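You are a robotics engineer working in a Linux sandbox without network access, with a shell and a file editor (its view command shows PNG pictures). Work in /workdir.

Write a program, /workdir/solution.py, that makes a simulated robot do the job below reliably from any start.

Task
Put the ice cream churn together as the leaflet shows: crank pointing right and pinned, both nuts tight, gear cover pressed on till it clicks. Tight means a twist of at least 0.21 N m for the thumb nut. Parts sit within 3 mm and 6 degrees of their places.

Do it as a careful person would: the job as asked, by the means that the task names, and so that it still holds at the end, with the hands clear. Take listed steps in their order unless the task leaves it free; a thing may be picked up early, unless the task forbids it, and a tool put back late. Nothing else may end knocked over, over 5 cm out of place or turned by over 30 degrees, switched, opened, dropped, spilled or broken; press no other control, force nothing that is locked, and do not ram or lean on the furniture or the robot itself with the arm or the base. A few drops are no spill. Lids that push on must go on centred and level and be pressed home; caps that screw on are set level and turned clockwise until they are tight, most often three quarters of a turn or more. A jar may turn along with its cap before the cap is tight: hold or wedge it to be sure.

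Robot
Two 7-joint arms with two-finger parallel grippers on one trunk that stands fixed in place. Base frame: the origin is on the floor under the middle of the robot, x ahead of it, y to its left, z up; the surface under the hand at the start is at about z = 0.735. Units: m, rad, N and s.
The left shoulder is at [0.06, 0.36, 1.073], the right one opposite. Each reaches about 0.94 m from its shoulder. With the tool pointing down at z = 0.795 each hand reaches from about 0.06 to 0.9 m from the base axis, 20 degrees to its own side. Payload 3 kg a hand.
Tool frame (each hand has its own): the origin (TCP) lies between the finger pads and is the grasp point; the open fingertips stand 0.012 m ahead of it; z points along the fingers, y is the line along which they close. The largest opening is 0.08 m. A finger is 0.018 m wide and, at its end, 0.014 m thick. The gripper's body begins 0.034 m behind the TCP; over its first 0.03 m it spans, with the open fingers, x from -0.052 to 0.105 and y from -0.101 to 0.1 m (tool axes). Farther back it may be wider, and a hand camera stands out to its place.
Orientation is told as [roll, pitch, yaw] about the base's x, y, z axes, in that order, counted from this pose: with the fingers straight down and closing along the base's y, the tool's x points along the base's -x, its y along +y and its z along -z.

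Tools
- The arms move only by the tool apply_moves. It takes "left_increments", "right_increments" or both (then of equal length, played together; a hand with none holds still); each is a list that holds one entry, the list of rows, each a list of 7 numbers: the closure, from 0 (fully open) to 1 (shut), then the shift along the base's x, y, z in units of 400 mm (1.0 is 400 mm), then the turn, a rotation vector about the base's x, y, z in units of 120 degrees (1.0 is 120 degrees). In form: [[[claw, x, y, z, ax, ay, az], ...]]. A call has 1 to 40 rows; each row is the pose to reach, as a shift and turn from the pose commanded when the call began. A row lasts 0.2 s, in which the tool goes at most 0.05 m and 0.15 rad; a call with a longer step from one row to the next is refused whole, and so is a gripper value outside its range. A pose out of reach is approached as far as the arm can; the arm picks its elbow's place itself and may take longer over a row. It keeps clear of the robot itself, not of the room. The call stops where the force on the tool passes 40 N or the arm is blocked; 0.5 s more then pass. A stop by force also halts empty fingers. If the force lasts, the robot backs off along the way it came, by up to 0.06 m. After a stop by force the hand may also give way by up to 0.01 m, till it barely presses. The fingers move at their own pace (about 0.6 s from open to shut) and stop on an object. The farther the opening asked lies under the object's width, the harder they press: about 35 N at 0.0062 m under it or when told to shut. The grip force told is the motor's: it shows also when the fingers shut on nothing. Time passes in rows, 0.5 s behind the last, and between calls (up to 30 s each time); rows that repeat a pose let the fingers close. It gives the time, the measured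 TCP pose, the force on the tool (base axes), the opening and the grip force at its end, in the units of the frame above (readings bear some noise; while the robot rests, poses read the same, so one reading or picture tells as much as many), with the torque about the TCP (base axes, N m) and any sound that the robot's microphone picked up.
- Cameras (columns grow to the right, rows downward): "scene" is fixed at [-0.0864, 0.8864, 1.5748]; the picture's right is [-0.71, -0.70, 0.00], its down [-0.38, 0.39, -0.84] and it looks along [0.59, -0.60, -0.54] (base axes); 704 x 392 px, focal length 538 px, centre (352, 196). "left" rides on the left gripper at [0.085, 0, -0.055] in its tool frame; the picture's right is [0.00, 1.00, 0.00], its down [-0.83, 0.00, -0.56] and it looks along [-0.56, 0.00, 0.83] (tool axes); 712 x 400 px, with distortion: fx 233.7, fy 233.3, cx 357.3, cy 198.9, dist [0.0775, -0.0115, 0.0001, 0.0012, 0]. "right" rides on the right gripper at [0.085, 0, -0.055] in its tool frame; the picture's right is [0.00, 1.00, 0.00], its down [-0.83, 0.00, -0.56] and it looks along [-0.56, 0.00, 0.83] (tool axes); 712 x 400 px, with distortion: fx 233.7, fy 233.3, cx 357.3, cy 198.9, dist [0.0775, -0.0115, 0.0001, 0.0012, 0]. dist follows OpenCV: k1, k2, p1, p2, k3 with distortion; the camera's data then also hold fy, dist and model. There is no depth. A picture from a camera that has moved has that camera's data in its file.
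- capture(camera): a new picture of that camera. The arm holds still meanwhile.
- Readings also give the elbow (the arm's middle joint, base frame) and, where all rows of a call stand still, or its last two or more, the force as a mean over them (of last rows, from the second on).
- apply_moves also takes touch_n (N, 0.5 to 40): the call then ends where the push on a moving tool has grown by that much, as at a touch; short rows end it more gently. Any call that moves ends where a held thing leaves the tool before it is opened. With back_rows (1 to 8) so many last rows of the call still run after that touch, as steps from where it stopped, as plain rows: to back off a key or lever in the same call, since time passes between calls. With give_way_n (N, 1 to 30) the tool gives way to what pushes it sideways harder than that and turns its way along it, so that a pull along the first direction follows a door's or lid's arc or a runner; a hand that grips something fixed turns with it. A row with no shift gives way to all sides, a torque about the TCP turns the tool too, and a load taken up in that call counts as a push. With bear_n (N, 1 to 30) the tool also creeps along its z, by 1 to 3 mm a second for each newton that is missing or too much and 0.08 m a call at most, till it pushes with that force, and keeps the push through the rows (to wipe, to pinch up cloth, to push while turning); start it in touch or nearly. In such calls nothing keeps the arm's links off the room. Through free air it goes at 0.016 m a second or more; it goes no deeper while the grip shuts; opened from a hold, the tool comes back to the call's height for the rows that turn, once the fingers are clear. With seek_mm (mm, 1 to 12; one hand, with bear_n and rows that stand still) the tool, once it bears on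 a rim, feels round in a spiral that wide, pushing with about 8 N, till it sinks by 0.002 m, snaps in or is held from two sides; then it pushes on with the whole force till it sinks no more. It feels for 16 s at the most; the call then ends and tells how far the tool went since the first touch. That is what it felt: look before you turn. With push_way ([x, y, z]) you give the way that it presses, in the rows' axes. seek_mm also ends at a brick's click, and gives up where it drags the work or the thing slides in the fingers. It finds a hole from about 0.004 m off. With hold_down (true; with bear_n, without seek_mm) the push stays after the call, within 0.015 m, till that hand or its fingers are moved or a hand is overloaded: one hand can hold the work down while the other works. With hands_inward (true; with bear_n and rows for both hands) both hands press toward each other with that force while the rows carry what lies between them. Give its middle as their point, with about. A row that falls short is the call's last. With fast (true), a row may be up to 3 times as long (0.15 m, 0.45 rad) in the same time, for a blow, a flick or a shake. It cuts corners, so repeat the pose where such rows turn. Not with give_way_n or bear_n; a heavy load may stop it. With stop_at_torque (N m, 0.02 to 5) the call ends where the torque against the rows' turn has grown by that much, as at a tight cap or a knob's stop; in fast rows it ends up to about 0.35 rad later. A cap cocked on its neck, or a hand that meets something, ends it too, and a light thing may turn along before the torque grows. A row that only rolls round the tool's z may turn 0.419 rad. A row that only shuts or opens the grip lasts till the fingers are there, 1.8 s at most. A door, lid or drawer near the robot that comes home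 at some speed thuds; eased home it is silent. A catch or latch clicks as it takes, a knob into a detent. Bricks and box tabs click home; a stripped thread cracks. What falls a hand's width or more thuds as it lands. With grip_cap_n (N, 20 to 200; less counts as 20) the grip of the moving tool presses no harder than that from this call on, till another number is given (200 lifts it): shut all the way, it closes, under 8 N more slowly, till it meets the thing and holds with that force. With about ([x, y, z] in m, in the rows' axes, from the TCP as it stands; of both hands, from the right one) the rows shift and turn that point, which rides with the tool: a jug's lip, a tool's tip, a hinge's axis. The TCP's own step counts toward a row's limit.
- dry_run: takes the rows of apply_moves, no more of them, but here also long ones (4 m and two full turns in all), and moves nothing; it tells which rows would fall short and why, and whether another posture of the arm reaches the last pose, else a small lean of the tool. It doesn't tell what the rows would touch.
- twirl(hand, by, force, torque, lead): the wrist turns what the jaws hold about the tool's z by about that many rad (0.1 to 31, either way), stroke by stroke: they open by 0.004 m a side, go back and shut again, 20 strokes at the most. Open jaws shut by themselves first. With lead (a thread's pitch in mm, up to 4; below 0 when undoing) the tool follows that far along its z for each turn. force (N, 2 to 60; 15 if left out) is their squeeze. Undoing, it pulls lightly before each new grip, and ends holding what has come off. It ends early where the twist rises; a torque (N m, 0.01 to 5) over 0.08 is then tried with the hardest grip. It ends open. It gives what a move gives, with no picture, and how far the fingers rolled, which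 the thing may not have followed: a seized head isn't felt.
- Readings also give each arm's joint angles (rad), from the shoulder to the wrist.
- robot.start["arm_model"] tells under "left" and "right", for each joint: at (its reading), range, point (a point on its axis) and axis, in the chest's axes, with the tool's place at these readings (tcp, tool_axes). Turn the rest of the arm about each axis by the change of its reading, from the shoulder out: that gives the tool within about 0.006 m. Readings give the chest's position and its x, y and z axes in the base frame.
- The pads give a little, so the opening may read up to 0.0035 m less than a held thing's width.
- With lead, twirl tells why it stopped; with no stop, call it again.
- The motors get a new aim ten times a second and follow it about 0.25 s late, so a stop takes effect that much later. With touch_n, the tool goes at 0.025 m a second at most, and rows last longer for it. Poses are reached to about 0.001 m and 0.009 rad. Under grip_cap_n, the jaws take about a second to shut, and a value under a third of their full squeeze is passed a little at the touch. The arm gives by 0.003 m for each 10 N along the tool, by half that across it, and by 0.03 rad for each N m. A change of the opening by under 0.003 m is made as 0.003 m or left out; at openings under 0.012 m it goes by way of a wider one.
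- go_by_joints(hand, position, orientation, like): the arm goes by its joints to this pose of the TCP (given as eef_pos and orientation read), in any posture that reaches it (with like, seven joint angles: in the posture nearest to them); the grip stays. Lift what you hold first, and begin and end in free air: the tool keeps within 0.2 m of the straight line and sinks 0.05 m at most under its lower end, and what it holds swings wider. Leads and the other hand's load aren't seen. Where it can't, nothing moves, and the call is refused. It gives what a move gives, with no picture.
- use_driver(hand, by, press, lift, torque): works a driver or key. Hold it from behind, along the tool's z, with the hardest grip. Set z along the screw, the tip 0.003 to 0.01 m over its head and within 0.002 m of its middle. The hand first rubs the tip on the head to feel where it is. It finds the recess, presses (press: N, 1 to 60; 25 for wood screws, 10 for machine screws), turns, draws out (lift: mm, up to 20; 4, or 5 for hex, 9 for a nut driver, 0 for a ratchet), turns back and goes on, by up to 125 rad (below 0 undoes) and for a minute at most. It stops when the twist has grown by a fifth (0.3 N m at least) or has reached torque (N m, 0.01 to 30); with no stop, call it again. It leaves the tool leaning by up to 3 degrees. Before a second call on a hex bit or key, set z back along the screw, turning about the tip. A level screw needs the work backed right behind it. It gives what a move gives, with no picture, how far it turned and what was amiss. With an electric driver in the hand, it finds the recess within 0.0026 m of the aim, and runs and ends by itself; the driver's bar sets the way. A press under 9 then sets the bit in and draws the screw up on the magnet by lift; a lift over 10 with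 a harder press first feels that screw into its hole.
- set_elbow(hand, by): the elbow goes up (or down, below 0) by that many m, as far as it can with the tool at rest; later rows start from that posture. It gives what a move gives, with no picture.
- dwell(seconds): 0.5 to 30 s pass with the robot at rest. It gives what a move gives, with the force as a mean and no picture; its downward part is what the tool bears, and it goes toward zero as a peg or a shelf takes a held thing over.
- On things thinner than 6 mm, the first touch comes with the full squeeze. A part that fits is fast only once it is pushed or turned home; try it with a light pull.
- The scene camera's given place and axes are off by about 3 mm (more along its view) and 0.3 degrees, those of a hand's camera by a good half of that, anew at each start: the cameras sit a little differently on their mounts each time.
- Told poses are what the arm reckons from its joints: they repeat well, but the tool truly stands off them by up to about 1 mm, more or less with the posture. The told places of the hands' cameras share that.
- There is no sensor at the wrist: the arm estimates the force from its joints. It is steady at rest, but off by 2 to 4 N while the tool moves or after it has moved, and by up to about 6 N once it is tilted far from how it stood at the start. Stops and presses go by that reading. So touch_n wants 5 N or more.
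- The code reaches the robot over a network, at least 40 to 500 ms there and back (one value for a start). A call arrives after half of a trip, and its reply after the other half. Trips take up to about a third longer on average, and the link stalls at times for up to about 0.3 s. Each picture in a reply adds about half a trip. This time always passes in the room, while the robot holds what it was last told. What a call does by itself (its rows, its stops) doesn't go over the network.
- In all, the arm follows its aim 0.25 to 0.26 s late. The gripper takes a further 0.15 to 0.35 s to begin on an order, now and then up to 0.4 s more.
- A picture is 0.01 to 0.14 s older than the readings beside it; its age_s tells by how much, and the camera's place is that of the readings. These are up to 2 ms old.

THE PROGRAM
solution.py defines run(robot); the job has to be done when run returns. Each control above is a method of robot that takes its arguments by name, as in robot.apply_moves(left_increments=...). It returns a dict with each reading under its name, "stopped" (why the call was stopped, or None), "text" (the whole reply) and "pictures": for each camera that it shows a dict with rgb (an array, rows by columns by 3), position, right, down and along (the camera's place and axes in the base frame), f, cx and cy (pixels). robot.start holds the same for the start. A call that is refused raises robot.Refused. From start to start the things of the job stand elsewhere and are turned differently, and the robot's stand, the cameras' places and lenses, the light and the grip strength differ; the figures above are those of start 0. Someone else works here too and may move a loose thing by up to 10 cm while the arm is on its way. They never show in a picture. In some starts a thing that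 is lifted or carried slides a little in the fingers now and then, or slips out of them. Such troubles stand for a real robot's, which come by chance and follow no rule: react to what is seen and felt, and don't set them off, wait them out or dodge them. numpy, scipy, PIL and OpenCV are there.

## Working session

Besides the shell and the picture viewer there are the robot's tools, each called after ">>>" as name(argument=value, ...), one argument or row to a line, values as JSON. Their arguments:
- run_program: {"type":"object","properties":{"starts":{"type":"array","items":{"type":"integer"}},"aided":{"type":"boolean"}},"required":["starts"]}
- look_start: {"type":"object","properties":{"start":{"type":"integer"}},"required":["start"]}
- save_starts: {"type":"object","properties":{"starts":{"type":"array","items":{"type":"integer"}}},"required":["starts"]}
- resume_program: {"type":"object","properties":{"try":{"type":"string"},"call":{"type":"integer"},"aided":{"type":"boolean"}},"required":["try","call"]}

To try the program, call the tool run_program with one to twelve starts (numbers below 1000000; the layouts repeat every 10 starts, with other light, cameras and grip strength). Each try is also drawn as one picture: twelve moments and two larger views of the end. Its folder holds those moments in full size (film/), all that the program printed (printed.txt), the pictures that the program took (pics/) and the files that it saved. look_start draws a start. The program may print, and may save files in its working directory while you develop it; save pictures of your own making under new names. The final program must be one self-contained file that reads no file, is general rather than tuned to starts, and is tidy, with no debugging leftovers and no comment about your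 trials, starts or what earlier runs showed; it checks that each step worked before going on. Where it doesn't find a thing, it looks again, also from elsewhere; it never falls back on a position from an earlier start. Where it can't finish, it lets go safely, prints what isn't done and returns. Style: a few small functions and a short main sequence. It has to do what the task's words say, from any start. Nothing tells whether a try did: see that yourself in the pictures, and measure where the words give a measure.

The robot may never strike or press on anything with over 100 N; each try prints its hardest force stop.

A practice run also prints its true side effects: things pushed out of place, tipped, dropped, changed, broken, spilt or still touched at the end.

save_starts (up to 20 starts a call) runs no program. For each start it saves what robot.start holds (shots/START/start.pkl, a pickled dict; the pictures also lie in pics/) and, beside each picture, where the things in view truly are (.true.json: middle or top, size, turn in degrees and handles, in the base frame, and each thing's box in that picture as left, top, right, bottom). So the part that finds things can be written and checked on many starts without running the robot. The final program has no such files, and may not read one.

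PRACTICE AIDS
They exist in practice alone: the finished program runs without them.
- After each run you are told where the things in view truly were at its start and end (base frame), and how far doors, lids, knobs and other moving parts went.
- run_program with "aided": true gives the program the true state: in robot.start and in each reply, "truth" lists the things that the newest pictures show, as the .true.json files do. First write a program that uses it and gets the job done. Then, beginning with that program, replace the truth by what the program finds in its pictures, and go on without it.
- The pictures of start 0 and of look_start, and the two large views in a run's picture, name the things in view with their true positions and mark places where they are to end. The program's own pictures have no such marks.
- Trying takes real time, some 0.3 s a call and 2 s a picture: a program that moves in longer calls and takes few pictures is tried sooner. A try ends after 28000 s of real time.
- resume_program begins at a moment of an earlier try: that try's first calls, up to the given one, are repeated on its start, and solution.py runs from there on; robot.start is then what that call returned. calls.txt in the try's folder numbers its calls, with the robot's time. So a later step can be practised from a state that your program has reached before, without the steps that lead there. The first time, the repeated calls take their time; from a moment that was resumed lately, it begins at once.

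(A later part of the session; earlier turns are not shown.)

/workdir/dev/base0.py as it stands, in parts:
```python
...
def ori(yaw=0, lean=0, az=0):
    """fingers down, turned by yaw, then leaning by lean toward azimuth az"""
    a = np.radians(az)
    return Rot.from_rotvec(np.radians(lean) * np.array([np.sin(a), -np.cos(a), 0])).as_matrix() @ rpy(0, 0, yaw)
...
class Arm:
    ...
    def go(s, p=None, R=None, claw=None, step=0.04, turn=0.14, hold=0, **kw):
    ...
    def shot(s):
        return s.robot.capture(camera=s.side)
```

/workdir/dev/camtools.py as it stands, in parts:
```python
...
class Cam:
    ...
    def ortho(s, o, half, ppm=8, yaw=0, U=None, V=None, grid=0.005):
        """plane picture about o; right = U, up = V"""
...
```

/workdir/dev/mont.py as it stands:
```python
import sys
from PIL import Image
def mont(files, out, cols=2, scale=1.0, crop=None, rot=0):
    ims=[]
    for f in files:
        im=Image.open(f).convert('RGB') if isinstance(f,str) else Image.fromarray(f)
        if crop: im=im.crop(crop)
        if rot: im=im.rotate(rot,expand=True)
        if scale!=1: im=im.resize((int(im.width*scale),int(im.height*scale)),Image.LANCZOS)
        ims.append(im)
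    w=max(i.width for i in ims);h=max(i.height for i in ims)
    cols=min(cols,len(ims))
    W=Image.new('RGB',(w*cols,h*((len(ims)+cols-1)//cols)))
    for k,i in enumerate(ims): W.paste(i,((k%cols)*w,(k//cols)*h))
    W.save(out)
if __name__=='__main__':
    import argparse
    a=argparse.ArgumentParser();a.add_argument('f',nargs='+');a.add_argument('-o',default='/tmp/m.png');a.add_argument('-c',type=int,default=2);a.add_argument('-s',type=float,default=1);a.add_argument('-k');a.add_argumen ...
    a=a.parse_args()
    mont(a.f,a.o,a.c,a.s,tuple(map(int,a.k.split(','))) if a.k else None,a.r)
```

View /tmp/m.png

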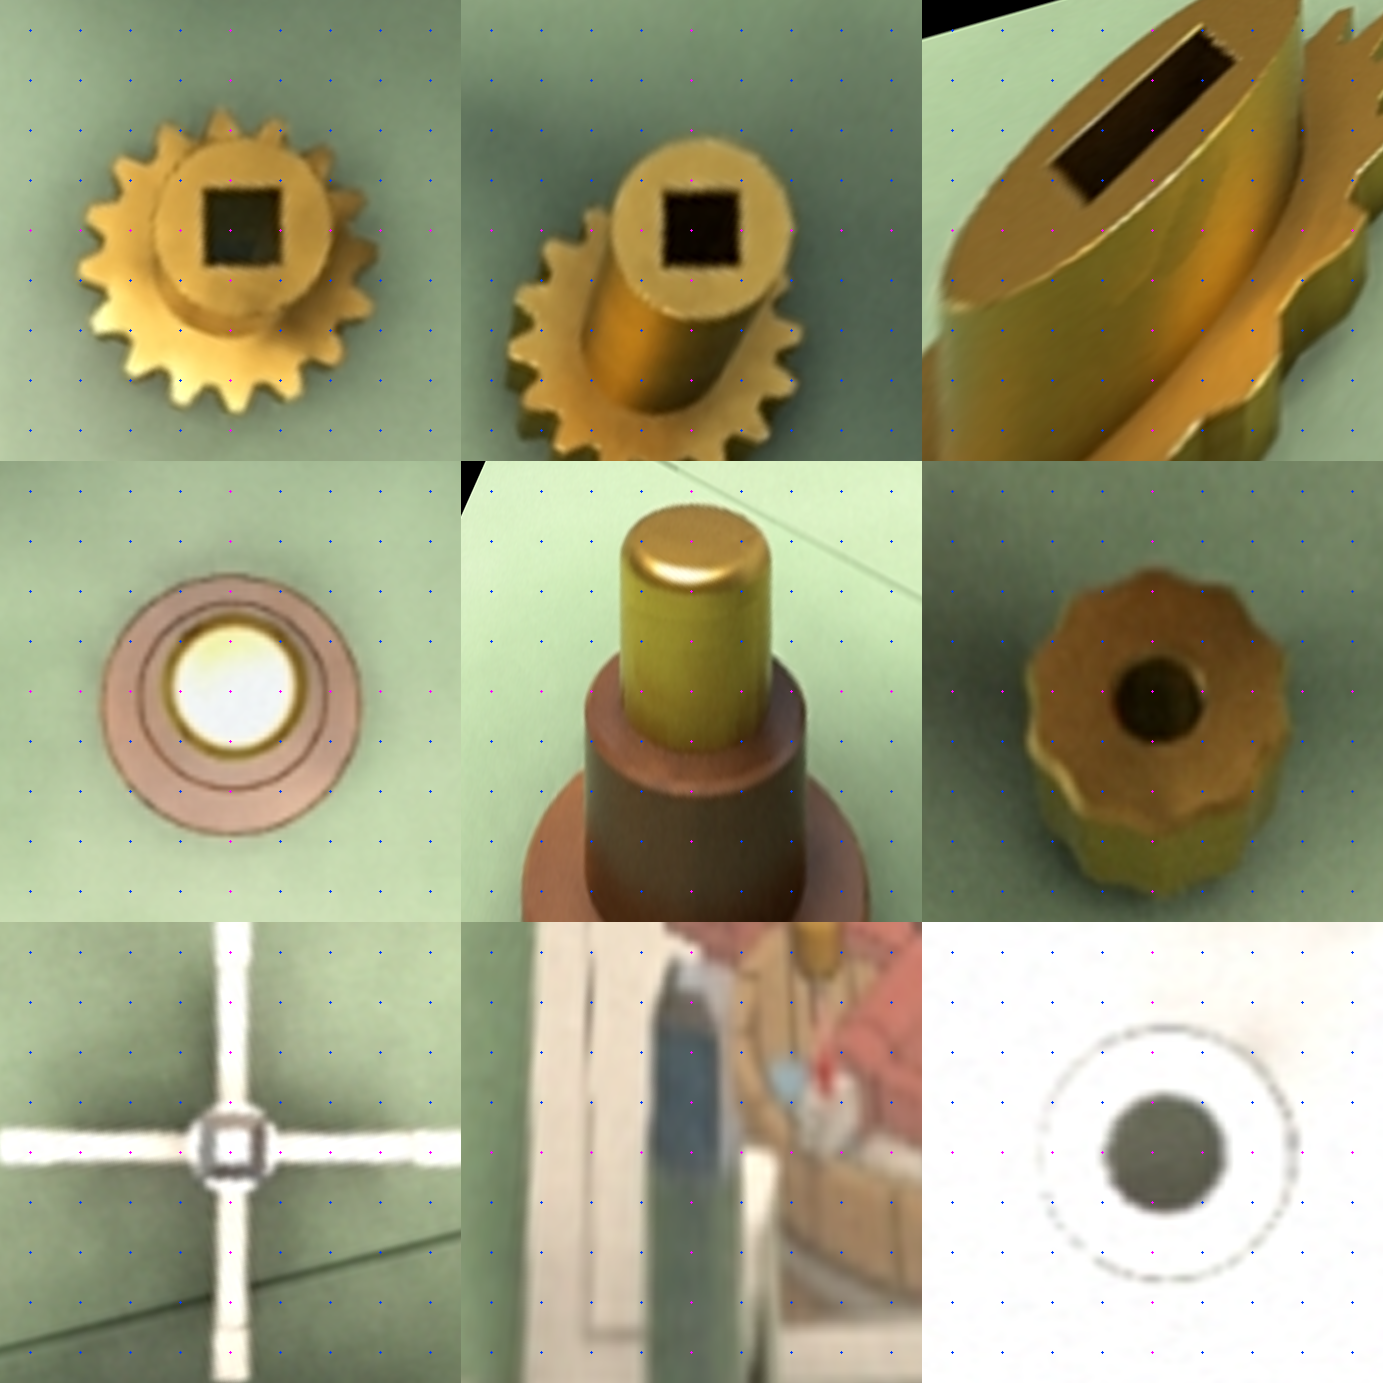

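```bash
cd /workdir && cat dev/base0.py > solution.py; cat >> solution.py <<'EOF'
def run(robot):
    L = Arm(robot, 'left'); Rr = Arm(robot, 'right')
    T = {}
    for t in robot.start['truth']: T.setdefault(t['name'], []).append(t)
    tub = np.array(T['churn tub'][0]['centre'])
    L.go([0.55, 0.16, 1.02], ori(0, 0))
    Rr.go([0.55, -0.3, 1.05], ori(90, 0))
    Rr.go([0.55, -0.14, 1.10], ori(90, 56, 90))
    for yaw in (0, 45, 90, -45, -90):
        L.go([0.55, 0.16, 1.02], ori(yaw, 0)); Rr.shot()
    L.go(claw=1, hold=4); Rr.shot(); L.shot()
    L.go(claw=0.5, hold=4); L.shot()
    Rr.go([0.55, -0.3, 1.05], ori(90, 0))
    g = np.array([tub[0] - 0.082, tub[1], 0.851 - 0.008])
    L.go(g + [0, 0, 0.08], ori(90, 0), claw=0.5)
    L.shot()
    L.go(g, step=0.01, touch_n=8)
    L.go(claw=1, hold=5)
    print(L.last['text'])
    print(robot.dwell(seconds=1)['left_ft_force'])
    L.go(g + [0, 0, 0.02], step=0.005, hold=3)
    print(L.last['text'])
    L.shot()
    L.go(g, step=0.005, hold=3)
    for i in range(1, 4):
        L.go(g + np.array([-0.035, -0.02, 0]) * i, step=0.005)
    L.go(claw=0.5, hold=4)
    L.go(L.p + [0, 0, 0.1])
    L.shot()
EOF
cat > dev/tail.sh <<'EOF'
#!/bin/bash
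d=$(ls -d /workdir/runs/*/ | tail -${1:-1} | head -1); echo $d; cat $d/printed.txt
EOF
chmod +x dev/tail.sh
```

```text
(no output)
```

>>> run_program(
  starts=[2],
  aided=true,
)

```text
start 2: the program ran to its end; ended at 55 s after 33 calls; force stops 0; side effects: none; picture: runs/006_start2/film.png
truly, at the start (base frame, m): churn tub middle [0.826, 0.109, 0.809], turned -95.0 degrees; cream can middle [0.848, 0.301, 0.784], turned -90.0 degrees; churn dasher middle [0.842, 0.451, 0.799], turned -92.0 degrees; can lid middle [0.745, 0.285, 0.746], turned -90.0 degrees; freezer pack middle [0.762, 0.405, 0.79], turned -92.0 degrees; freezer pack middle [0.68, 0.405, 0.79], turned -91.0 degrees; gear frame middle [0.872, -0.189, 0.745], turned -72.0 degrees; drive gear middle [0.716, -0.272, 0.748], turned -94.0 degrees; churn crank middle [0.677, -0.15, 0.747], turned -107.0 degrees; crank pin middle [0.625, -0.065, 0.753], turned -90.0 degrees; thumb nut middle [0.589, 0.329, 0.744], turned -111.0 degrees; thumb nut middle [0.642, 0.127, 0.744], turned -63.0 degrees; gear cover middle [0.641, -0.278, 0.747], turned -60.0 degrees
truly, at the end (base frame, m): churn tub middle [0.721, 0.057, 0.809], turned -88.0 degrees; cream can middle [0.848, 0.301, 0.784], turned -90.0 degrees; churn dasher middle [0.842, 0.451, 0.799], turned -92.0 degrees; can lid middle [0.745, 0.285, 0.746], turned -90.0 degrees; freezer pack middle [0.762, 0.405, 0.79], turned -92.0 degrees; freezer pack middle [0.68, 0.405, 0.79], turned -91.0 degrees; gear frame middle [0.872, -0.189, 0.745], turned -72.0 degrees; drive gear middle [0.716, -0.272, 0.748], turned -94.0 degrees; churn crank middle [0.677, -0.15, 0.747], turned -107.0 degrees; crank pin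 middle [0.625, -0.065, 0.753], turned -90.0 degrees; thumb nut middle [0.589, 0.329, 0.744], turned -111.0 degrees; thumb nut middle [0.642, 0.127, 0.744], turned -63.0 degrees; gear cover middle [0.641, -0.278, 0.747], turned -60.0 degrees
t_mean force: [1.41, -0.81, 0.82]
right_torque: [0.29, 0.23, 0.21]
right_gripper_width: 0.0799
right_grasp_force: 0.0
right_joint angles: [0.267, -0.138, -0.145, 2.285, -0.021, 0.993, -1.433]
right_elbow: [0.0992, -0.3619, 1.3971]
left joints allow a turn about the tool's z of: [5.934, -0.524]
chest position: [0.0001, 0.0001, 1.0731]
chest axes: [[1.0, 0.0, 0.0], [0.0, 1.0, 0.0], [0.0, 0.0, 1.0]]
[-0.8, 0.6, -1.6]
left go [0.744 0.109 0.863] st 0.641 err mm [-1.4  0.5 -0.3] deg [0.12 0.8  1.09] F [0.6, -0.3, -18.0] w 0.0091 q [0.476, 0.81, -0.168, 1.405, 0.157, 0.956, 1.838] t 40.6
t: 40.6
left_eef_pos: [0.7426, 0.1095, 0.8627]
left_orientation: [0.017, 0.002, 1.569]
left_ft_force: [0.6, -0.3, -18.0]
left_mean force: [0.85, -0.34, -17.82]
left_torque: [-0.14, 0.99, -0.02]
left_gripper_width: 0.0091
left_grasp_force: 43.7
left_joint angles: [0.476, 0.81, -0.168, 1.405, 0.157, 0.956, 1.838]
left_elbow: [0.3189, 0.241, 1.2318]
right_eef_pos: [0.55, -0.3003, 1.0495]
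right_orientation: [0.0, -0.002, 1.569]
right_ft_force: [1.5, -0.9, 0.4]
right_mean force: [1.6, -1.04, 0.43]
right_torque: [0.27, 0.28, 0.23]
right_gripper_width: 0.0799
right_grasp_force: 0.1
right_joint angles: [0.267, -0.14, -0.143, 2.286, -0.021, 0.993, -1.431]
right_elbow: [0.0992, -0.3619, 1.3971]
left joints allow a turn about the tool's z of: [5.934, -0.349]
chest position: [0.0005, 0.0002, 1.0731]
chest axes: [[1.0, 0.0, -0.0005], [0.0, 1.0, -0.0001], [0.0005, 0.0001, 1.0]]
left go [0.744 0.109 0.843] st 0.644 err mm [ 0.  -0.9  3.2] deg [-0.   -1.38  0.  ] F [-5.9, -0.8, -10.1] w 0.0074 q [0.482, 0.831, -0.168, 1.419, 0.157, 0.899, 1.841] t 42.8
left go [0.709 0.089 0.843] st 0.614 err mm [3.  3.6 1. ] deg [-0.05 -0.4   1.03] F [2.8, 3.4, -8.7] w 0.0074 q [0.532, 0.756, -0.171, 1.566, 0.157, 0.82, 1.888] t 45.2
left go [0.674 0.069 0.843] st 0.589 err mm [1.9 0.8 1.2] deg [ 0.13 -0.8   0.86] F [4.9, 6.1, -10.9] w 0.0072 q [0.6, 0.682, -0.178, 1.7, 0.148, 0.747, 1.957] t 47.7
left go [0.639 0.049 0.843] st 0.565 err mm [ 1.3 -0.3  1.6] deg [-0.23 -0.01 -0.69] F [5.3, 4.8, -6.2] w 0.007 q [0.654, 0.623, -0.173, 1.805, 0.141, 0.7, 1.997] t 50.1
left go [0.6403 0.0487 0.8446] st 0.566 err mm [-0.2  1.5  1.2] deg [-0.51 -0.3   0.58] F [0.0, 0.1, -0.4] w 0.0403 q [0.651, 0.616, -0.171, 1.815, 0.15, 0.686, 1.998] t 53.1
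left go [0.6401 0.0502 0.9458] st 0.568 err mm [-5.8 -5.8 -7.2] deg [ 0.54  1.9  -1.51] F [-0.4, -0.2, -0.2] w 0.0403 q [0.668, 0.468, -0.187, 1.778, 0.11, 0.902, 2.007] t 54.3
```

```bash
cd /workdir/runs/006_start2/pics; ls *.png | tr '\n' ' '; cat > /workdir/dev/t1.py <<'EOF'
import sys,glob; sys.path.insert(0,'/workdir/dev')
from camtools import *; from mont import mont
fs=sorted(glob.glob('/workdir/runs/006_start2/pics/*right.png'))[1:]
ims=[]
for i in (0,2,4):
    ims.append(Cam(fs[i]).ortho([0.55,0.16,1.02+0.07],(0.13,0.10),2.7,U=[1,0,0],V=[0,0,1],grid=0.01))
ims.append(Cam(fs[5]).ortho([0.55,0.16,1.02+0.07],(0.13,0.10),2.7,U=[1,0,0],V=[0,0,1],grid=0.01))
ims=[i for i in ims]
mont(ims,'/tmp/m.png',2)
print(Cam(fs[0]).c)
EOF
python3 /workdir/dev/t1.py
```

```text
000_left.png 000_right.png 000_scene.png 006_right.png 008_right.png 010_right.png 013_right.png 015_right.png 017_right.png 018_left.png 021_left.png 025_left.png 031_left.png 040_left.png [ 0.5493 -0.2348  1.0612]
```

View /tmp/m.png

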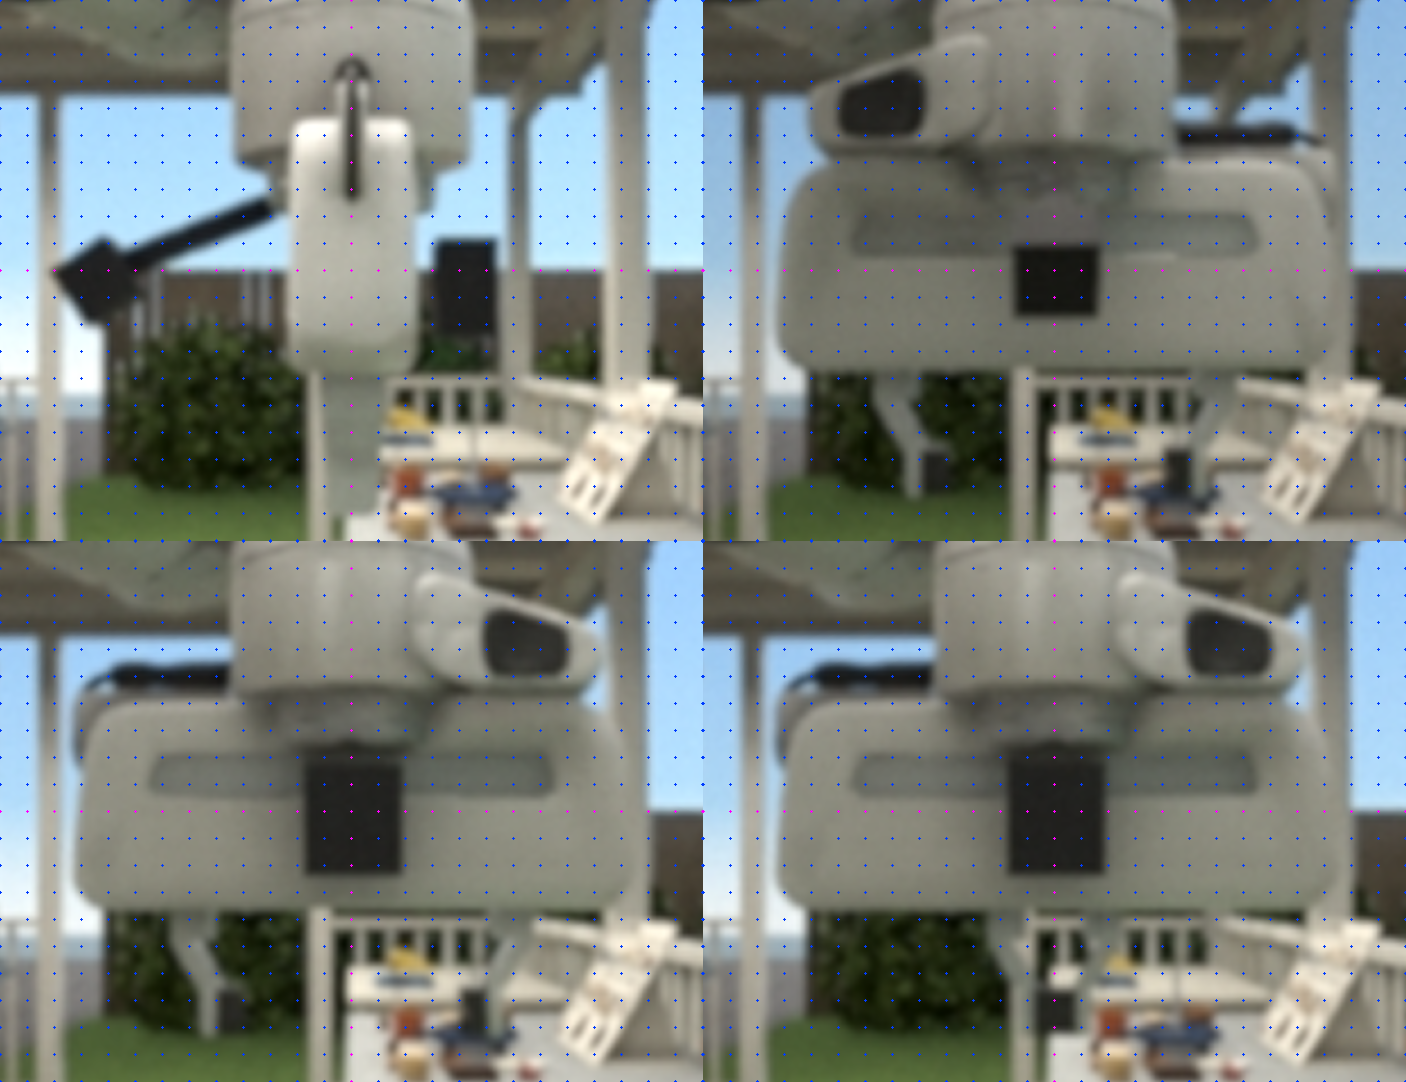

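```bash
cd /workdir && cat > dev/base1.py <<'EOF'
import numpy as np, time, pickle
from scipy.spatial.transform import Rotation as Rot
np.set_printoptions(suppress=True, linewidth=200)
R0 = np.diag([-1.0, 1.0, -1.0])
CAM = np.array([0.085, 0, -0.055])
CAMZ = np.array([-0.5625, 0, 0.8268])
Z = np.array([0, 0, 1.0]); TAB = 0.735
def rz(d): return Rot.from_euler('z', d, degrees=True).as_matrix()
def ori(yaw=0, lean=0):
    """lean about the closing axis; + swings the fingers away from the camera side"""
    return rz(yaw) @ Rot.from_euler('y', -lean, degrees=True).as_matrix() @ R0
def stretch(side, p, R):
    S = np.array([0.06, 0.36 if side == 'left' else -0.36, 1.073])
    d = S - (np.asarray(p) - 0.207 * R[:, 2])
    a = d @ R[:, 2]
    return np.hypot(a, np.linalg.norm(d - a * R[:, 2]) - 0.088)
SKIP = ('text', 'truth', 'pictures', 'stopped', 't', 'arm_model')
class Arm:
    def __init__(s, robot, side):
        s.robot, s.side = robot, side
        s.last = robot.start
        s.sync()
        s.claw = 1.0 if s.last[side + '_grasp_force'] > 5 else float(np.clip(1 - s.last[side + '_gripper_width'] / 0.08, 0, 1))
    def meas(s):
        return np.array(s.last[s.side + '_eef_pos']), Rot.from_euler('xyz', s.last[s.side + '_orientation']).as_matrix() @ R0
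    def sync(s):
        s.p, s.R = s.meas()
    def log(s, tag, p, R):
        r = s.last; m = s.meas()
        if r['stopped']: print('   STOPPED', r['stopped'])
        for k in r:
            if k not in SKIP and not k.startswith(('left_', 'right_', 'chest')) and 'joints allow' not in k: print('   >', k, ':', r[k])
        print('#%d' % s.robot._n, s.side[0], tag, np.round(m[0] * 1000, 1), 'st %.3f' % stretch(s.side, p, R), 'err', np.round((m[0] - p) * 1000, 1), np.round(np.degrees(Rot.from_matrix(m[1] @ R.T).as_rotvec()), 1), 'F', r[s.side + '_ft_force'], 'T', r[s.side + '_torque'], 'w', r[s.side + '_gripper_width'], r[s.side + '_grasp_force'])
    def go(s, p=None, R=None, w=None, step=0.04, turn=0.14, hold=0, tag='go', **kw):
        p = s.p if p is None else np.array(p, float)
        R = s.R if R is None else R
        if w is not None: s.claw = 1 - w / 0.08
        d = p - s.p
        v = Rot.from_matrix(R @ s.R.T).as_rotvec()
        n = int(min(40 - hold, max(1, np.ceil(np.linalg.norm(d) / step), np.ceil(np.linalg.norm(v) / turn))))
        rows = [[float(x) for x in [s.claw, *(d * f / 0.4), *(v * f / np.radians(120))]] for f in [(i + 1) / n for i in range(n)] + [1] * hold]
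        s.last = s.robot.apply_moves(**{s.side + '_increments': [rows]}, **kw)
        s.log(tag, p, R)
        if s.last['stopped'] or any('reach' in k for k in s.last) or 'bear_n' in kw or 'give_way_n' in kw: s.sync()
        else: s.p, s.R = p, R
        return s.last
    def fine(s, p, R, n=2):
        s.go(p, R, step=0.02, hold=1)
        for i in range(n):
            m = s.meas(); e = p - m[0]; dR = R @ m[1].T
            if np.linalg.norm(e) < 0.0003 and Rot.from_matrix(dR).magnitude() < 0.003: break
            s.go(s.p + e, dR @ s.R, hold=1, tag='fix')
    def by(s, d, **kw): return s.go(s.p + np.array(d), **kw)
    def call(s, name, **kw):
        s.last = getattr(s.robot, name)(hand=s.side, **kw); s.log(name, s.p, s.R); s.sync(); return s.last
    def shot(s, tag=''):
        r = s.robot.capture(camera=s.side); upd(r); print('#%d' % s.robot._n, 'SHOT', s.side, tag); return r
T = {}
def upd(r):
    seen = {}
    for t in r.get('truth', []): seen.setdefault(t['name'], []).append(t)
    for k, v in seen.items():
        if len(v) >= len(T.get(k, [])): T[k] = v
def tp(name, i=0):
    t = T[name][i]; return np.array([*t['centre'][:2], TAB]), t['yaw'] + 90
def show(*names):
    for n in names:
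        for t in T[n]: print('   TRUE', n, t['centre'], t['yaw'], t['tilt'], t['foot_top_z'])
def pick(A, g, R, w, up=0.06):
    A.go([*g[:2], max(A.p[2], g[2] + up)], R, w=w)
    A.go(g + up * Z); A.shot('pre')
    A.fine(g + 0.025 * Z, R); A.shot('pre2')
    A.by(-0.025 * Z, step=0.005, touch_n=8)
    A.go(w=0, hold=1, tag='grip')
    A.by(0.01 * Z, step=0.005, hold=2); A.shot('held')
EOF
cat dev/base1.py > solution.py; cat >> solution.py <<'EOF'
def run(robot):
    L = Arm(robot, 'left'); Rr = Arm(robot, 'right'); upd(robot.start)
    L.shot(); Rr.shot()
    tub, ty = tp('churn tub')
    g = tub + rz(ty) @ [-0.0815, 0, 0.108]
    L.go(g + 0.08 * Z, ori(ty - 90), w=0.04)
    L.go(g, step=0.01, touch_n=8); L.go(w=0, hold=1)
    L.go([0.725 - 0.0815, 0.05, g[2]], ori(-90), step=0.004, hold=2)
    L.go(w=0.04, hold=1); L.go([0.70, 0.05, 0.95], ori(0), w=0.08); L.shot('tub'); show('churn tub')
    L.go([0.74, 0.05, 0.93], ori(0)); L.shot('tub')
    tub, ty = tp('churn tub')
    # can
    L.go([0.78, 0.28, 0.95]); L.shot()
    c, _ = tp('cream can')
    g = c + [-0.037, 0, 0.092]
    pick(L, g, ori(-90), 0.03)
    L.go([*g[:2], 0.99]); t = tub + [-0.037, 0, 0.092]
    L.go([*t[:2], 0.99]); L.shot('over'); L.fine(t + 0.04 * Z, ori(-90)); L.shot('over')
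    L.by(-0.04 * Z, step=0.001, touch_n=6); L.go(w=0.02, hold=1); L.by(0.08 * Z); L.go([0.74, 0.05, 0.93], ori(0), w=0.08); L.shot('placed'); show('cream can', 'churn tub')
    # dasher
    L.go([0.78, 0.40, 0.95]); L.shot()
    c, y = tp('churn dasher')
    g = c + [0, 0, 0.119]
    pick(L, g, ori(y, 5), 0.03)
    L.go([*g[:2], 1.02]); t = tub + [0, 0, 0.119]
    L.go([*t[:2], 1.02], ori(ty, 5)); L.shot('over'); L.fine(t + 0.115 * Z, ori(ty, 5)); L.shot('over')
    L.by(-0.08 * Z, step=0.004, touch_n=6); L.by(-0.035 * Z, step=0.001, touch_n=6)
    L.go(w=0.03, hold=1); L.by(0.05 * Z); L.go([0.74, 0.05, 0.93], ori(0), w=0.08); L.shot('placed'); show('churn dasher', 'cream can')
    # lid
    L.go([0.73, 0.28, 0.95]); L.shot()
    c, y = tp('can lid')
    g = c + [0, 0, 0.023]
    pick(L, g, ori(90), 0.045)
    L.go([*g[:2], 0.95]); t = tub + [0, 0, 0.023]
    L.go([*t[:2], 0.95], ori(0)); L.shot('over'); L.fine(t + 0.15 * Z, ori(0)); L.shot('over')
    L.by(-0.03 * Z, step=0.002, touch_n=6); L.by(-0.025 * Z, step=0.001, touch_n=8)
    L.go(w=0.045, hold=1); L.by(0.05 * Z); L.go([0.74, 0.05, 0.93], ori(0), w=0.08); L.shot('placed'); show('can lid', 'churn dasher', 'cream can')
EOF
```

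```text
(no output)
```

>>> run_program(
  starts=[0],
  aided=true,
)

```text
start 0: the program ran to its end; ended at 118 s after 86 calls; force stops 3, the hardest at 60 N; side effects: none; picture: runs/007_start0/film.png
truly, at the start (base frame, m): churn tub middle [0.758, 0.097, 0.809], turned -91.0 degrees; cream can middle [0.848, 0.311, 0.784], turned -89.0 degrees; churn dasher middle [0.842, 0.416, 0.799], turned -92.0 degrees; can lid middle [0.733, 0.288, 0.746], turned -98.0 degrees; freezer pack middle [0.764, 0.411, 0.79], turned -91.0 degrees; freezer pack middle [0.691, 0.479, 0.79], turned -79.0 degrees; gear frame middle [0.888, -0.18, 0.745], turned -83.0 degrees; drive gear middle [0.749, -0.131, 0.748], turned -114.0 degrees; churn crank middle [0.679, -0.13, 0.747], turned -90.0 degrees; crank pin middle [0.625, -0.065, 0.753], turned -90.0 degrees; thumb nut middle [0.584, 0.264, 0.744], turned -58.0 degrees; thumb nut middle [0.608, 0.167, 0.744], turned -79.0 degrees; gear cover middle [0.714, -0.258, 0.747], turned -123.0 degrees
truly, at the end (base frame, m): churn tub middle [0.724, 0.074, 0.809], turned -77.0 degrees; cream can middle [0.81, 0.332, 0.784], turned -85.0 degrees; churn dasher middle [0.723, 0.074, 0.813], turned -77.0 degrees; can lid middle [0.733, 0.288, 0.746], turned -98.0 degrees; freezer pack middle [0.764, 0.411, 0.79], turned -91.0 degrees; freezer pack middle [0.691, 0.479, 0.79], turned -79.0 degrees; gear frame middle [0.888, -0.18, 0.745], turned -83.0 degrees; drive gear middle [0.749, -0.131, 0.748], turned -114.0 degrees; churn crank middle [0.679, -0.13, 0.747], turned -90.0 degrees; crank pin middle [0.625, -0.065, 0.753], turned -90.0 degrees; thumb nut middle [0.584, 0.264, 0.744],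 turned -58.0 degrees; thumb nut middle [0.608, 0.167, 0.744], turned -79.0 degrees; gear cover middle [0.714, -0.258, 0.747], turned -123.0 degrees; leaflet middle [1.075, 0.206, 0.868], turned -74.0 degrees
, -1.8, 0.6] T [0.1, -0.25, -0.05] w 0.0 25.2
   > stops so far : 3, the hardest at 60 N
#76 l go [722.9  73.9 949.6] st 0.641 err [-1.1 -0.1 -0.4] [ 0.3  0.2 -0.1] F [-2.5, 2.0, -0.5] T [-0.27, -0.27, -0.07] w 0.0 25.3
#77 SHOT left over
   > stops so far : 3, the hardest at 60 N
#78 l go [723.   73.7 907.8] st 0.636 err [-1.  -0.3 -0.2] [0.2 0.2 0.1] F [0.6, 2.4, 0.7] T [-0.31, -0.02, 0.02] w 0.0 25.1
   > stops so far : 3, the hardest at 60 N
#79 l fix [723.6  74.7 907.9] st 0.636 err [-1.4  0.4 -0.3] [-0.   0.   0.2] F [0.7, 2.6, 0.9] T [-0.37, -0.03, 0.0] w 0.0 24.5
   > stops so far : 3, the hardest at 60 N
#80 l fix [724.2  73.7 907.6] st 0.638 err [-1.2  0.1 -0.7] [0.2 0.2 0.3] F [-0.1, 1.7, 0.7] T [-0.27, -0.06, -0.02] w 0.0 25.0
#81 SHOT left over
   STOPPED stopped in row 13 (left hand): the force on the tool changed by as much as was asked; the commanded pose now lies on the row's line, as far along as the tool got
   > stops so far : 3, the hardest at 60 N
   > stopped in row 13 (left hand) : the force on the tool changed by as much as was asked; the commanded pose now lies on the row's line, as far along as the tool got
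#82 l go [724.3  73.4 890.1] st 0.637 err [-1.1 -0.2 11.8] [0.2 0.2 0.3] F [0.5, 1.6, 1.5] T [-0.24, -0.06, 0.01] w 0.0 24.9
   STOPPED stopped in row 7 (left hand): the force on the tool changed by as much as was asked; the commanded pose now lies on the row's line, as far along as the tool got
   > stops so far : 3, the hardest at 60 N
   > stopped in row 7 (left hand) : the force on the tool changed by as much as was asked; the commanded pose now lies on the row's line, as far along as the tool got
#83 l go [724.5  73.3 890.1] st 0.637 err [ 0.2 -0.1 25. ] [0. 0. 0.] F [1.2, 1.9, 1.3] T [-0.3, -0.01, 0.0] w 0.0 25.0
   > stops so far : 3, the hardest at 60 N
#84 l go [724.4  73.3 890.1] st 0.637 err [-0.1  0.   0. ] [0. 0. 0.] F [0.9, 1.8, 0.8] T [-0.29, 0.0, -0.01] w 0.0449 0.0
   > stops so far : 3, the hardest at 60 N
#85 l go [724.1  73.6 939.8] st 0.641 err [-0.4  0.3 -0.3] [0. 0. 0.] F [-1.2, -0.7, 2.1] T [-0.07, -0.16, 0.04] w 0.0449 0.2
   > stops so far : 3, the hardest at 60 N
#86 l go [739.1  51.3 930.2] st 0.662 err [-0.9  1.3  0.2] [-0.2 -0.2 -0.4] F [-1.6, -0.5, 1.2] T [-0.06, -0.32, -0.05] w 0.0799 0.2
#87 SHOT left placed
   TRUE can lid [0.733, 0.288, 0.746] -98.0 0 [0.735, 0.757]
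   TRUE churn dasher [0.723, 0.074, 0.813] -77.0 0 [0.749, 0.877]
   TRUE cream can [0.81, 0.332, 0.784] -85.0 0 [0.735, 0.833]
```

```bash
cd /workdir; dev/tail.sh | cut -c1-200
```

```text
/workdir/runs/007_start0/
#2 SHOT left 
#3 SHOT right 
#4 l go [677.1  98.2 922.9] st 0.584 err [ 0.6 -0.2 -0.1] [0.  0.2 0. ] F [1.1, 0.5, -0.2] T [-0.11, 0.07, 0.0] w 0.04 0.0
#5 l go [676.4  98.2 843. ] st 0.582 err [-0.1 -0.2  0. ] [-0.2  0.  -0.1] F [0.0, -0.3, 1.8] T [0.01, 0.01, 0.09] w 0.04 0.1
#6 l go [676.6  98.5 842.8] st 0.582 err [ 0.1  0.1 -0.2] [-0.2 -0.1  0.1] F [0.2, -0.6, 1.8] T [0.11, -0.06, 0.21] w 0.0066 34.8
#7 l go [645.5  55.5 841.9] st 0.573 err [ 2.   5.5 -1.1] [0.3 0.  1.2] F [2.1, 8.2, 0.2] T [0.33, 0.11, 0.66] w 0.0101 34.5
#8 l go [645.6  55.6 841.9] st 0.573 err [ 2.1  5.6 -1.1] [0.3 0.  1.2] F [-0.7, -1.2, 0.7] T [0.1, -0.07, -0.07] w 0.0398 0.0
#9 l go [700.4  50.4 949.6] st 0.629 err [ 0.4  0.4 -0.4] [-0.1  0.   0. ] F [-2.6, -0.3, 0.0] T [-0.05, -0.22, 0.06] w 0.0799 0.1
#10 SHOT left tub
   TRUE churn tub [0.724, 0.074, 0.809] -77.0 0 [0.735, 0.883]
#11 l go [740.1  50.1 929.4] st 0.662 err [ 0.1  0.1 -0.6] [-0.1  0.1 -0.2] F [-0.7, 0.8, -0.2] T [-0.16, -0.1, 0.1] w 0.0799 0.1
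#12 SHOT left tub
#13 l go [779.5 279.8 950.3] st 0.642 err [-0.5 -0.2  0.3] [-0.3  0.1 -0.3] F [-1.2, 0.6, 0.8] T [-0.2, -0.09, -0.05] w 0.0799 0.1
#14 SHOT left 
#15 l go [810.9 310.7 950.6] st 0.670 err [-0.1 -0.3  0.6] [-0.1  0.2 -0.2] F [-0.7, -0.2, 1.5] T [-0.05, -0.1, -0.09] w 0.0297 0.1
#16 l go [811.  311.  887.5] st 0.665 err [0.  0.  0.5] [-0.   0.2  0. ] F [1.2, 0.9, -1.3] T [-0.16, 0.14, -0.05] w 0.0297 0.0
#17 SHOT left pre
#18 l go [811.4 311.3 851.6] st 0.665 err [ 0.4  0.3 -0.4] [-0.   0.3  0. ] F [-2.2, -0.1, 2.3] T [-0.03, -0.27, 0.0] w 0.0297 0.1
#19 l fix [810.6 310.7 852.8] st 0.663 err [0.  0.  0.4] [-0.1 -0.2  0. ] F [-1.0, 0.0, 2.0] T [-0.04, -0.16, -0.08] w 0.0297 0.0
#20 l fix [810.9 311.5 851.7] st 0.666 err [-0.1  0.5  0.1] [-0.2  0.1  0. ] F [-1.4, 0.2, 2.1] T [-0.05, -0.24, -0.06] w 0.0297 0.1
#21 SHOT left pre2
#22 l go [810.9 311.2 826.9] st 0.667 err [-0.1  0.2  0.3] [-0.1 -0.1  0. ] F [0.6, 0.2, 1.2] T [-0.05, 0.09, 0.08] w 0.0297 0.1
#23 l grip [811.  311.2 827.3] st 0.667 err [0.  0.2 0.7] [-0.1 -0.2  0. ] F [0.6, 0.2, 1.8] T [-0.05, -0.05, 0.08] w 0.004 35.1
#24 l go [810.8 311.1 836. ] st 0.666 err [-0.2  0.1 -0.6] [-0.1  0.2  0. ] F [-1.2, 0.5, -2.7] T [-0.05, -0.07, -0.05] w 0.004 35.0
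#25 SHOT left held
   STOPPED stopped in row 4 (left hand): the held thing left the tool; the commanded pose is now the measured one
   > stopped in row 4 (left hand) : the held thing left the tool; the commanded pose is now the measured one
#26 l go [811.3 311.  975. ] st 0.677 err [  0.3   0.  -15. ] [-0.2  0.   0. ] F [-0.1, -0.2, 0.8] T [-0.08, -0.11, 0.04] w 0.0 27.4
#27 l go [687.1  74.5 989.8] st 0.615 err [ 0.1  0.5 -0.2] [ 0.1 -0.2  0.1] F [-1.2, 0.2, -0.5] T [-0.07, -0.14, -0.06] w 0.0 26.6
#28 SHOT left over
#29 l go [687.   74.1 866.8] st 0.601 err [ 0.   0.1 -0.2] [-0.1  0.2 -0. ] F [-0.3, 1.2, 1.8] T [-0.22, -0.02, 0.01] w 0.0 27.0
#30 l fix [687.   74.2 867.1] st 0.601 err [ 0.   0.3 -0.1] [ 0.2  0.  -0. ] F [-0.1, 0.6, 2.1] T [-0.13, 0.0, -0.04] w 0.0 27.4
#31 l fix [687.   74.3 866.8] st 0.601 err [ 0.   0.6 -0.3] [ 0.1  0.2 -0. ] F [-0.5, 0.6, 2.2] T [-0.18, -0.06, -0.03] w 0.0 27.7
#32 SHOT left over
#33 l go [686.9  73.9 827.3] st 0.602 err [-0.1  0.2  0.2] [ 0.1  0.2 -0. ] F [-1.7, 1.4, 2.2] T [-0.29, -0.21, 0.07] w 0.0 27.0
#34 l go [686.9  73.9 827.3] st 0.602 err [-0.1  0.2  0.2] [ 0.1  0.2 -0. ] F [-1.7, 1.4, 2.2] T [-0.3, -0.2, 0.08] w 0.02 0.1
#35 l go [686.7  74.2 906.6] st 0.602 err [-0.3  0.5 -0.5] [ 0.1 -0.   0.1] F [-1.2, 0.6, 0.3] T [-0.14, -0.19, -0.04] w 0.02 0.1
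#36 l go [739.7  50.  929.6] st 0.662 err [-0.3  0.  -0.4] [-0.1 -0.1 -0. ] F [-1.5, -1.8, 1.1] T [0.0, -0.19, -0.11] w 0.0801 0.0
#37 SHOT left placed
   TRUE cream can [0.788, 0.313, 0.791] -86.0 13 [0.732, 0.85]
   TRUE churn tub [0.724, 0.074, 0.809] -77.0 0 [0.735, 0.883]
#38 l go [779.6 399.4 949.9] st 0.639 err [-0.4 -0.6 -0.1] [-0.3  0.  -0.1] F [-1.2, -1.4, 1.3] T [-0.03, -0.18, -0.04] w 0.0801 0.0
#39 SHOT left 
#40 l go [841.6 416.4 949.6] st 0.683 err [-0.4  0.4 -0.4] [ 0.   0.1 -0. ] F [-1.4, -0.3, 0.0] T [-0.01, -0.18, -0.01] w 0.0297 0.1
#41 l go [841.9 415.8 913.5] st 0.680 err [-0.1 -0.2 -0.5] [ 0.   0.1 -0. ] F [-1.8, 0.9, -0.4] T [-0.08, -0.31, -0.03] w 0.0297 0.0
#42 SHOT left pre
#43 l go [841.8 415.8 878.9] st 0.678 err [-0.2 -0.2 -0.1] [ 0.  0. -0.] F [-1.3, 0.5, 0.9] T [-0.15, -0.15, 0.05] w 0.0297 0.1
#44 SHOT left pre2
#45 l go [841.9 415.7 853.6] st 0.679 err [-0.1 -0.3 -0.4] [ 0.   0.1 -0. ] F [-1.1, 1.0, 2.9] T [-0.16, -0.14, 0.05] w 0.0297 0.1
#46 l grip [841.9 415.7 853.5] st 0.679 err [-0.1 -0.3 -0.5] [ 0.  0. -0.] F [-1.0, 1.0, 3.2] T [-0.22, -0.14, 0.08] w 0.0088 35.1
#47 l go [841.7 415.5 863.5] st 0.678 err [-0.3 -0.5 -0.5] [ 0.   0.1 -0. ] F [-0.6, 1.8, 0.5] T [-0.19, -0.07, -0.1] w 0.0088 35.1
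#48 SHOT left held
#49 l go [ 841.7  416.5 1019.6] st 0.694 err [-0.3  0.5 -0.4] [ 0.   0.2 -0. ] F [-1.1, -0.5, 1.3] T [-0.08, -0.02, 0.0] w 0.0088 34.9
#50 l go [ 724.    74.6 1019.4] st 0.638 err [ 0.   0.6 -0.6] [ 0.4 -0.  -0.1] F [-1.3, -0.6, 1.0] T [-0.02, -0.21, -0.1] w 0.0088 34.8
#51 SHOT left over
#52 l go [724.   73.8 968.6] st 0.628 err [ 0.  -0.2 -0.4] [ 0.2 -0.  -0.1] F [-2.5, 0.1, 0.0] T [-0.21, -0.25, -0.03] w 0.0088 35.1
#53 l fix [724.   73.8 968.8] st 0.628 err [ 0.  -0.4 -0.6] [ 0.5 -0.1 -0.2] F [-2.5, 0.1, 0.1] T [-0.19, -0.26, -0.02] w 0.0088 35.7
#54 l fix [724.2  74.2 969.7] st 0.628 err [ 0.2 -0.2  0.1] [ 0.1 -0.3 -0. ] F [-2.7, 0.2, 0.4] T [-0.15, -0.32, -0.12] w 0.0088 34.9
#55 SHOT left over
#56 l go [724.3  74.7 889.3] st 0.620 err [ 0.3  0.3 -0.3] [ 0.1 -0.3 -0. ] F [-2.2, -0.8, 1.2] T [0.02, -0.26, -0.01] w 0.0088 35.3
   STOPPED stopped in row 28 (left hand): the force on the tool changed by as much as was asked; the commanded pose now lies on the row's line, as far along as the tool got
   > stopped in row 28 (left hand) : the force on the tool changed by as much as was asked; the commanded pose now lies on the row's line, as far along as the tool got
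#57 l go [724.3  73.7 867.5] st 0.620 err [ 0.3 -0.7 12.9] [ 0.2 -0.1 -0. ] F [-2.5, -1.1, 1.2] T [0.14, -0.22, -0.05] w 0.0088 34.9
#58 l go [723.3  74.5 867.7] st 0.621 err [-1.   0.8  0.2] [ 0.  -0.1 -0. ] F [-2.3, -1.6, 0.8] T [0.13, -0.25, -0.05] w 0.0299 0.0
#59 l go [723.8  74.  917.5] st 0.622 err [-0.5  0.3 -0. ] [ 0.  -0.1 -0. ] F [-1.7, -1.1, -1.4] T [-0.02, -0.32, -0.07] w 0.0299 0.0
#60 l go [739.6  50.  929.5] st 0.662 err [-0.4  0.  -0.5] [-0.   0.1  0.1] F [-0.3, -1.1, 1.0] T [-0.02, -0.12, 0.02] w 0.0796 0.0
#61 SHOT left placed
   TRUE churn dasher [0.723, 0.074, 0.813] -77.0 0 [0.749, 0.877]
   TRUE cream can [0.788, 0.313, 0.791] -86.0 13 [0.732, 0.85]
#62 l go [729.3 280.9 950.4] st 0.593 err [-0.7  0.9  0.4] [-0.1  0.1  0.1] F [-1.5, -1.1, 1.0] T [0.08, -0.21, -0.1] w 0.0796 0.0
#63 SHOT left 
#64 l go [732.9 288.6 949.9] st 0.595 err [-0.1  0.6 -0.1] [-0.2 -0.4  0.2] F [-2.7, -0.1, -1.7] T [-0.03, -0.33, 0.01] w 0.0447 0.1
#65 l go [732.8 288.4 818.8] st 0.591 err [-0.2  0.4  0.8] [-0.2 -0.4 -0.1] F [0.9, 1.1, 2.6] T [-0.18, 0.01, -0.14] w 0.0447 0.0
#66 SHOT left pre
   STOPPED stopped in row 2 (left hand): the force on the tool passed its limit at 40 N (the readings are from after the stop); the commanded pose is now the measured one
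   > stops so far : 1, the hardest at 40 N
   > stopped in row 2 (left hand) : the force on the tool passed its limit at 40 N (the readings are from after the stop); the commanded pose is now the measured one
#67 l go [732.8 288.2 809. ] st 0.595 err [-0.2  0.2 26. ] [-0.1 -0.3 -0.1] F [-1.1, 0.0, 2.1] T [-0.1, -0.17, 0.01] w 0.0447 0.1
   STOPPED stopped in row 2 (left hand): the force on the tool passed its limit at 40 N (the readings are from after the stop); the commanded pose is now the measured one
   > stops so far : 2, the hardest at 40 N
   > stopped in row 2 (left hand) : the force on the tool passed its limit at 40 N (the readings are from after the stop); the commanded pose is now the measured one
#68 l fix [735.2 287.3 808.2] st 0.595 err [ 2.2 -0.7 25.2] [-0.2 -1.  -0.2] F [-1.4, 0.2, 2.1] T [-0.14, -0.21, -0.08] w 0.0447 0.0
   STOPPED stopped in row 2 (left hand): the force on the tool passed its limit at 60 N (the readings are from after the stop); the commanded pose is now the measured one
   > stops so far : 3, the hardest at 60 N
   > stopped in row 2 (left hand) : the force on the tool passed its limit at 60 N (the readings are from after the stop); the commanded pose is now the measured one
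#69 l fix [738.7 290.9 799.4] st 0.595 err [ 5.7  2.9 16.4] [-1.3 -1.8 -0.3] F [-1.8, 4.0, 4.7] T [-0.75, -0.07, -0.32] w 0.0447 0.0
#70 SHOT left pre2
   STOPPED stopped in row 3 (left hand): the force on the tool changed by as much as was asked; the commanded pose now lies on the row's line, as far along as the tool got
   > stops so far : 3, the hardest at 60 N
   > stopped in row 3 (left hand) : the force on the tool changed by as much as was asked; the commanded pose now lies on the row's line, as far along as the tool got
#71 l go [739.8 291.2 798.8] st 0.595 err [ 1.1  0.3 24.4] [ 0.1  0.1 -0. ] F [-1.0, 0.1, 2.1] T [-0.13, -0.21, -0.07] w 0.0447 0.1
   > stops so far : 3, the hardest at 60 N
#72 l grip [738.8 291.3 798.9] st 0.593 err [-1.   0.1  0.1] [0. 0. 0.] F [-0.5, 0.4, 0.4] T [-0.12, -0.13, -0.05] w 0.0 25.2
   > stops so far : 3, the hardest at 60 N
#73 l go [738.4 291.5 808.6] st 0.592 err [-1.4  0.3 -0.2] [0. 0. 0.] F [-1.0, 1.0, -0.6] T [-0.08, -0.2, -0.09] w 0.0 25.3
#74 SHOT left held
   > stops so far : 3, the hardest at 60 N
#75 l go [731.3 288.  949.4] st 0.588 err [-1.7  0.  -0.6] [0.  0.2 0.1] F [-1.9, -1.8, 0.6] T [0.1, -0.25, -0.05] w 0.0 25.2
   > stops so far : 3, the hardest at 60 N
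#76 l go [722.9  73.9 949.6] st 0.641 err [-1.1 -0.1 -0.4] [ 0.3  0.2 -0.1] F [-2.5, 2.0, -0.5] T [-0.27, -0.27, -0.07] w 0.0 25.3
#77 SHOT left over
   > stops so far : 3, the hardest at 60 N
#78 l go [723.   73.7 907.8] st 0.636 err [-1.  -0.3 -0.2] [0.2 0.2 0.1] F [0.6, 2.4, 0.7] T [-0.31, -0.02, 0.02] w 0.0 25.1
   > stops so far : 3, the hardest at 60 N
#79 l fix [723.6  74.7 907.9] st 0.636 err [-1.4  0.4 -0.3] [-0.   0.   0.2] F [0.7, 2.6, 0.9] T [-0.37, -0.03, 0.0] w 0.0 24.5
   > stops so far : 3, the hardest at 60 N
#80 l fix [724.2  73.7 907.6] st 0.638 err [-1.2  0.1 -0.7] [0.2 0.2 0.3] F [-0.1, 1.7, 0.7] T [-0.27, -0.06, -0.02] w 0.0 25.0
#81 SHOT left over
   STOPPED stopped in row 13 (left hand): the force on the tool changed by as much as was asked; the commanded pose now lies on the row's line, as far along as the tool got
   > stops so far : 3, the hardest at 60 N
   > stopped in row 13 (left hand) : the force on the tool changed by as much as was asked; the commanded pose now lies on the row's line, as far along as the tool got
#82 l go [724.3  73.4 890.1] st 0.637 err [-1.1 -0.2 11.8] [0.2 0.2 0.3] F [0.5, 1.6, 1.5] T [-0.24, -0.06, 0.01] w 0.0 24.9
   STOPPED stopped in row 7 (left hand): the force on the tool changed by as much as was asked; the commanded pose now lies on the row's line, as far along as the tool got
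   > stops so far : 3, the hardest at 60 N
   > stopped in row 7 (left hand) : the force on the tool changed by as much as was asked; the commanded pose now lies on the row's line, as far along as the tool got
#83 l go [724.5  73.3 890.1] st 0.637 err [ 0.2 -0.1 25. ] [0. 0. 0.] F [1.2, 1.9, 1.3] T [-0.3, -0.01, 0.0] w 0.0 25.0
   > stops so far : 3, the hardest at 60 N
#84 l go [724.4  73.3 890.1] st 0.637 err [-0.1  0.   0. ] [0. 0. 0.] F [0.9, 1.8, 0.8] T [-0.29, 0.0, -0.01] w 0.0449 0.0
   > stops so far : 3, the hardest at 60 N
#85 l go [724.1  73.6 939.8] st 0.641 err [-0.4  0.3 -0.3] [0. 0. 0.] F [-1.2, -0.7, 2.1] T [-0.07, -0.16, 0.04] w 0.0449 0.2
   > stops so far : 3, the hardest at 60 N
#86 l go [739.1  51.3 930.2] st 0.662 err [-0.9  1.3  0.2] [-0.2 -0.2 -0.4] F [-1.6, -0.5, 1.2] T [-0.06, -0.32, -0.05] w 0.0799 0.2
#87 SHOT left placed
   TRUE can lid [0.733, 0.288, 0.746] -98.0 0 [0.735, 0.757]
   TRUE churn dasher [0.723, 0.074, 0.813] -77.0 0 [0.749, 0.877]
   TRUE cream can [0.81, 0.332, 0.784] -85.0 0 [0.735, 0.833]
```

```bash
cd /workdir/runs/007_start0/pics; cat > /workdir/dev/shots.py <<'EOF'
import sys,glob,re,os
sys.path.insert(0,'/workdir/dev')
from mont import mont
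def shots(run):
    d=glob.glob(f'/workdir/runs/{int(run):03d}_*')[0]
    fs=sorted([f for f in glob.glob(d+'/pics/*.png') if not os.path.basename(f).startswith('000')],key=lambda f:int(os.path.basename(f).split('_')[0]))
    return fs
if __name__=='__main__':
    import argparse
    a=argparse.ArgumentParser();a.add_argument('run');a.add_argument('i',nargs='*',type=int);a.add_argument('-c',type=int,default=2);a.add_argument('-s',type=float,default=1);a.add_argument('-k')
    a=a.parse_args(); fs=shots(a.run)
    if not a.i: print([(i,os.path.basename(f)) for i,f in enumerate(fs)])
    else: mont([fs[i] for i in a.i],'/tmp/m.png',a.c,a.s,tuple(map(int,a.k.split(','))) if a.k else None)
EOF
python3 /workdir/dev/shots.py 7 6 7 10 13 14 17 19 20
```

```text
(no output)
```

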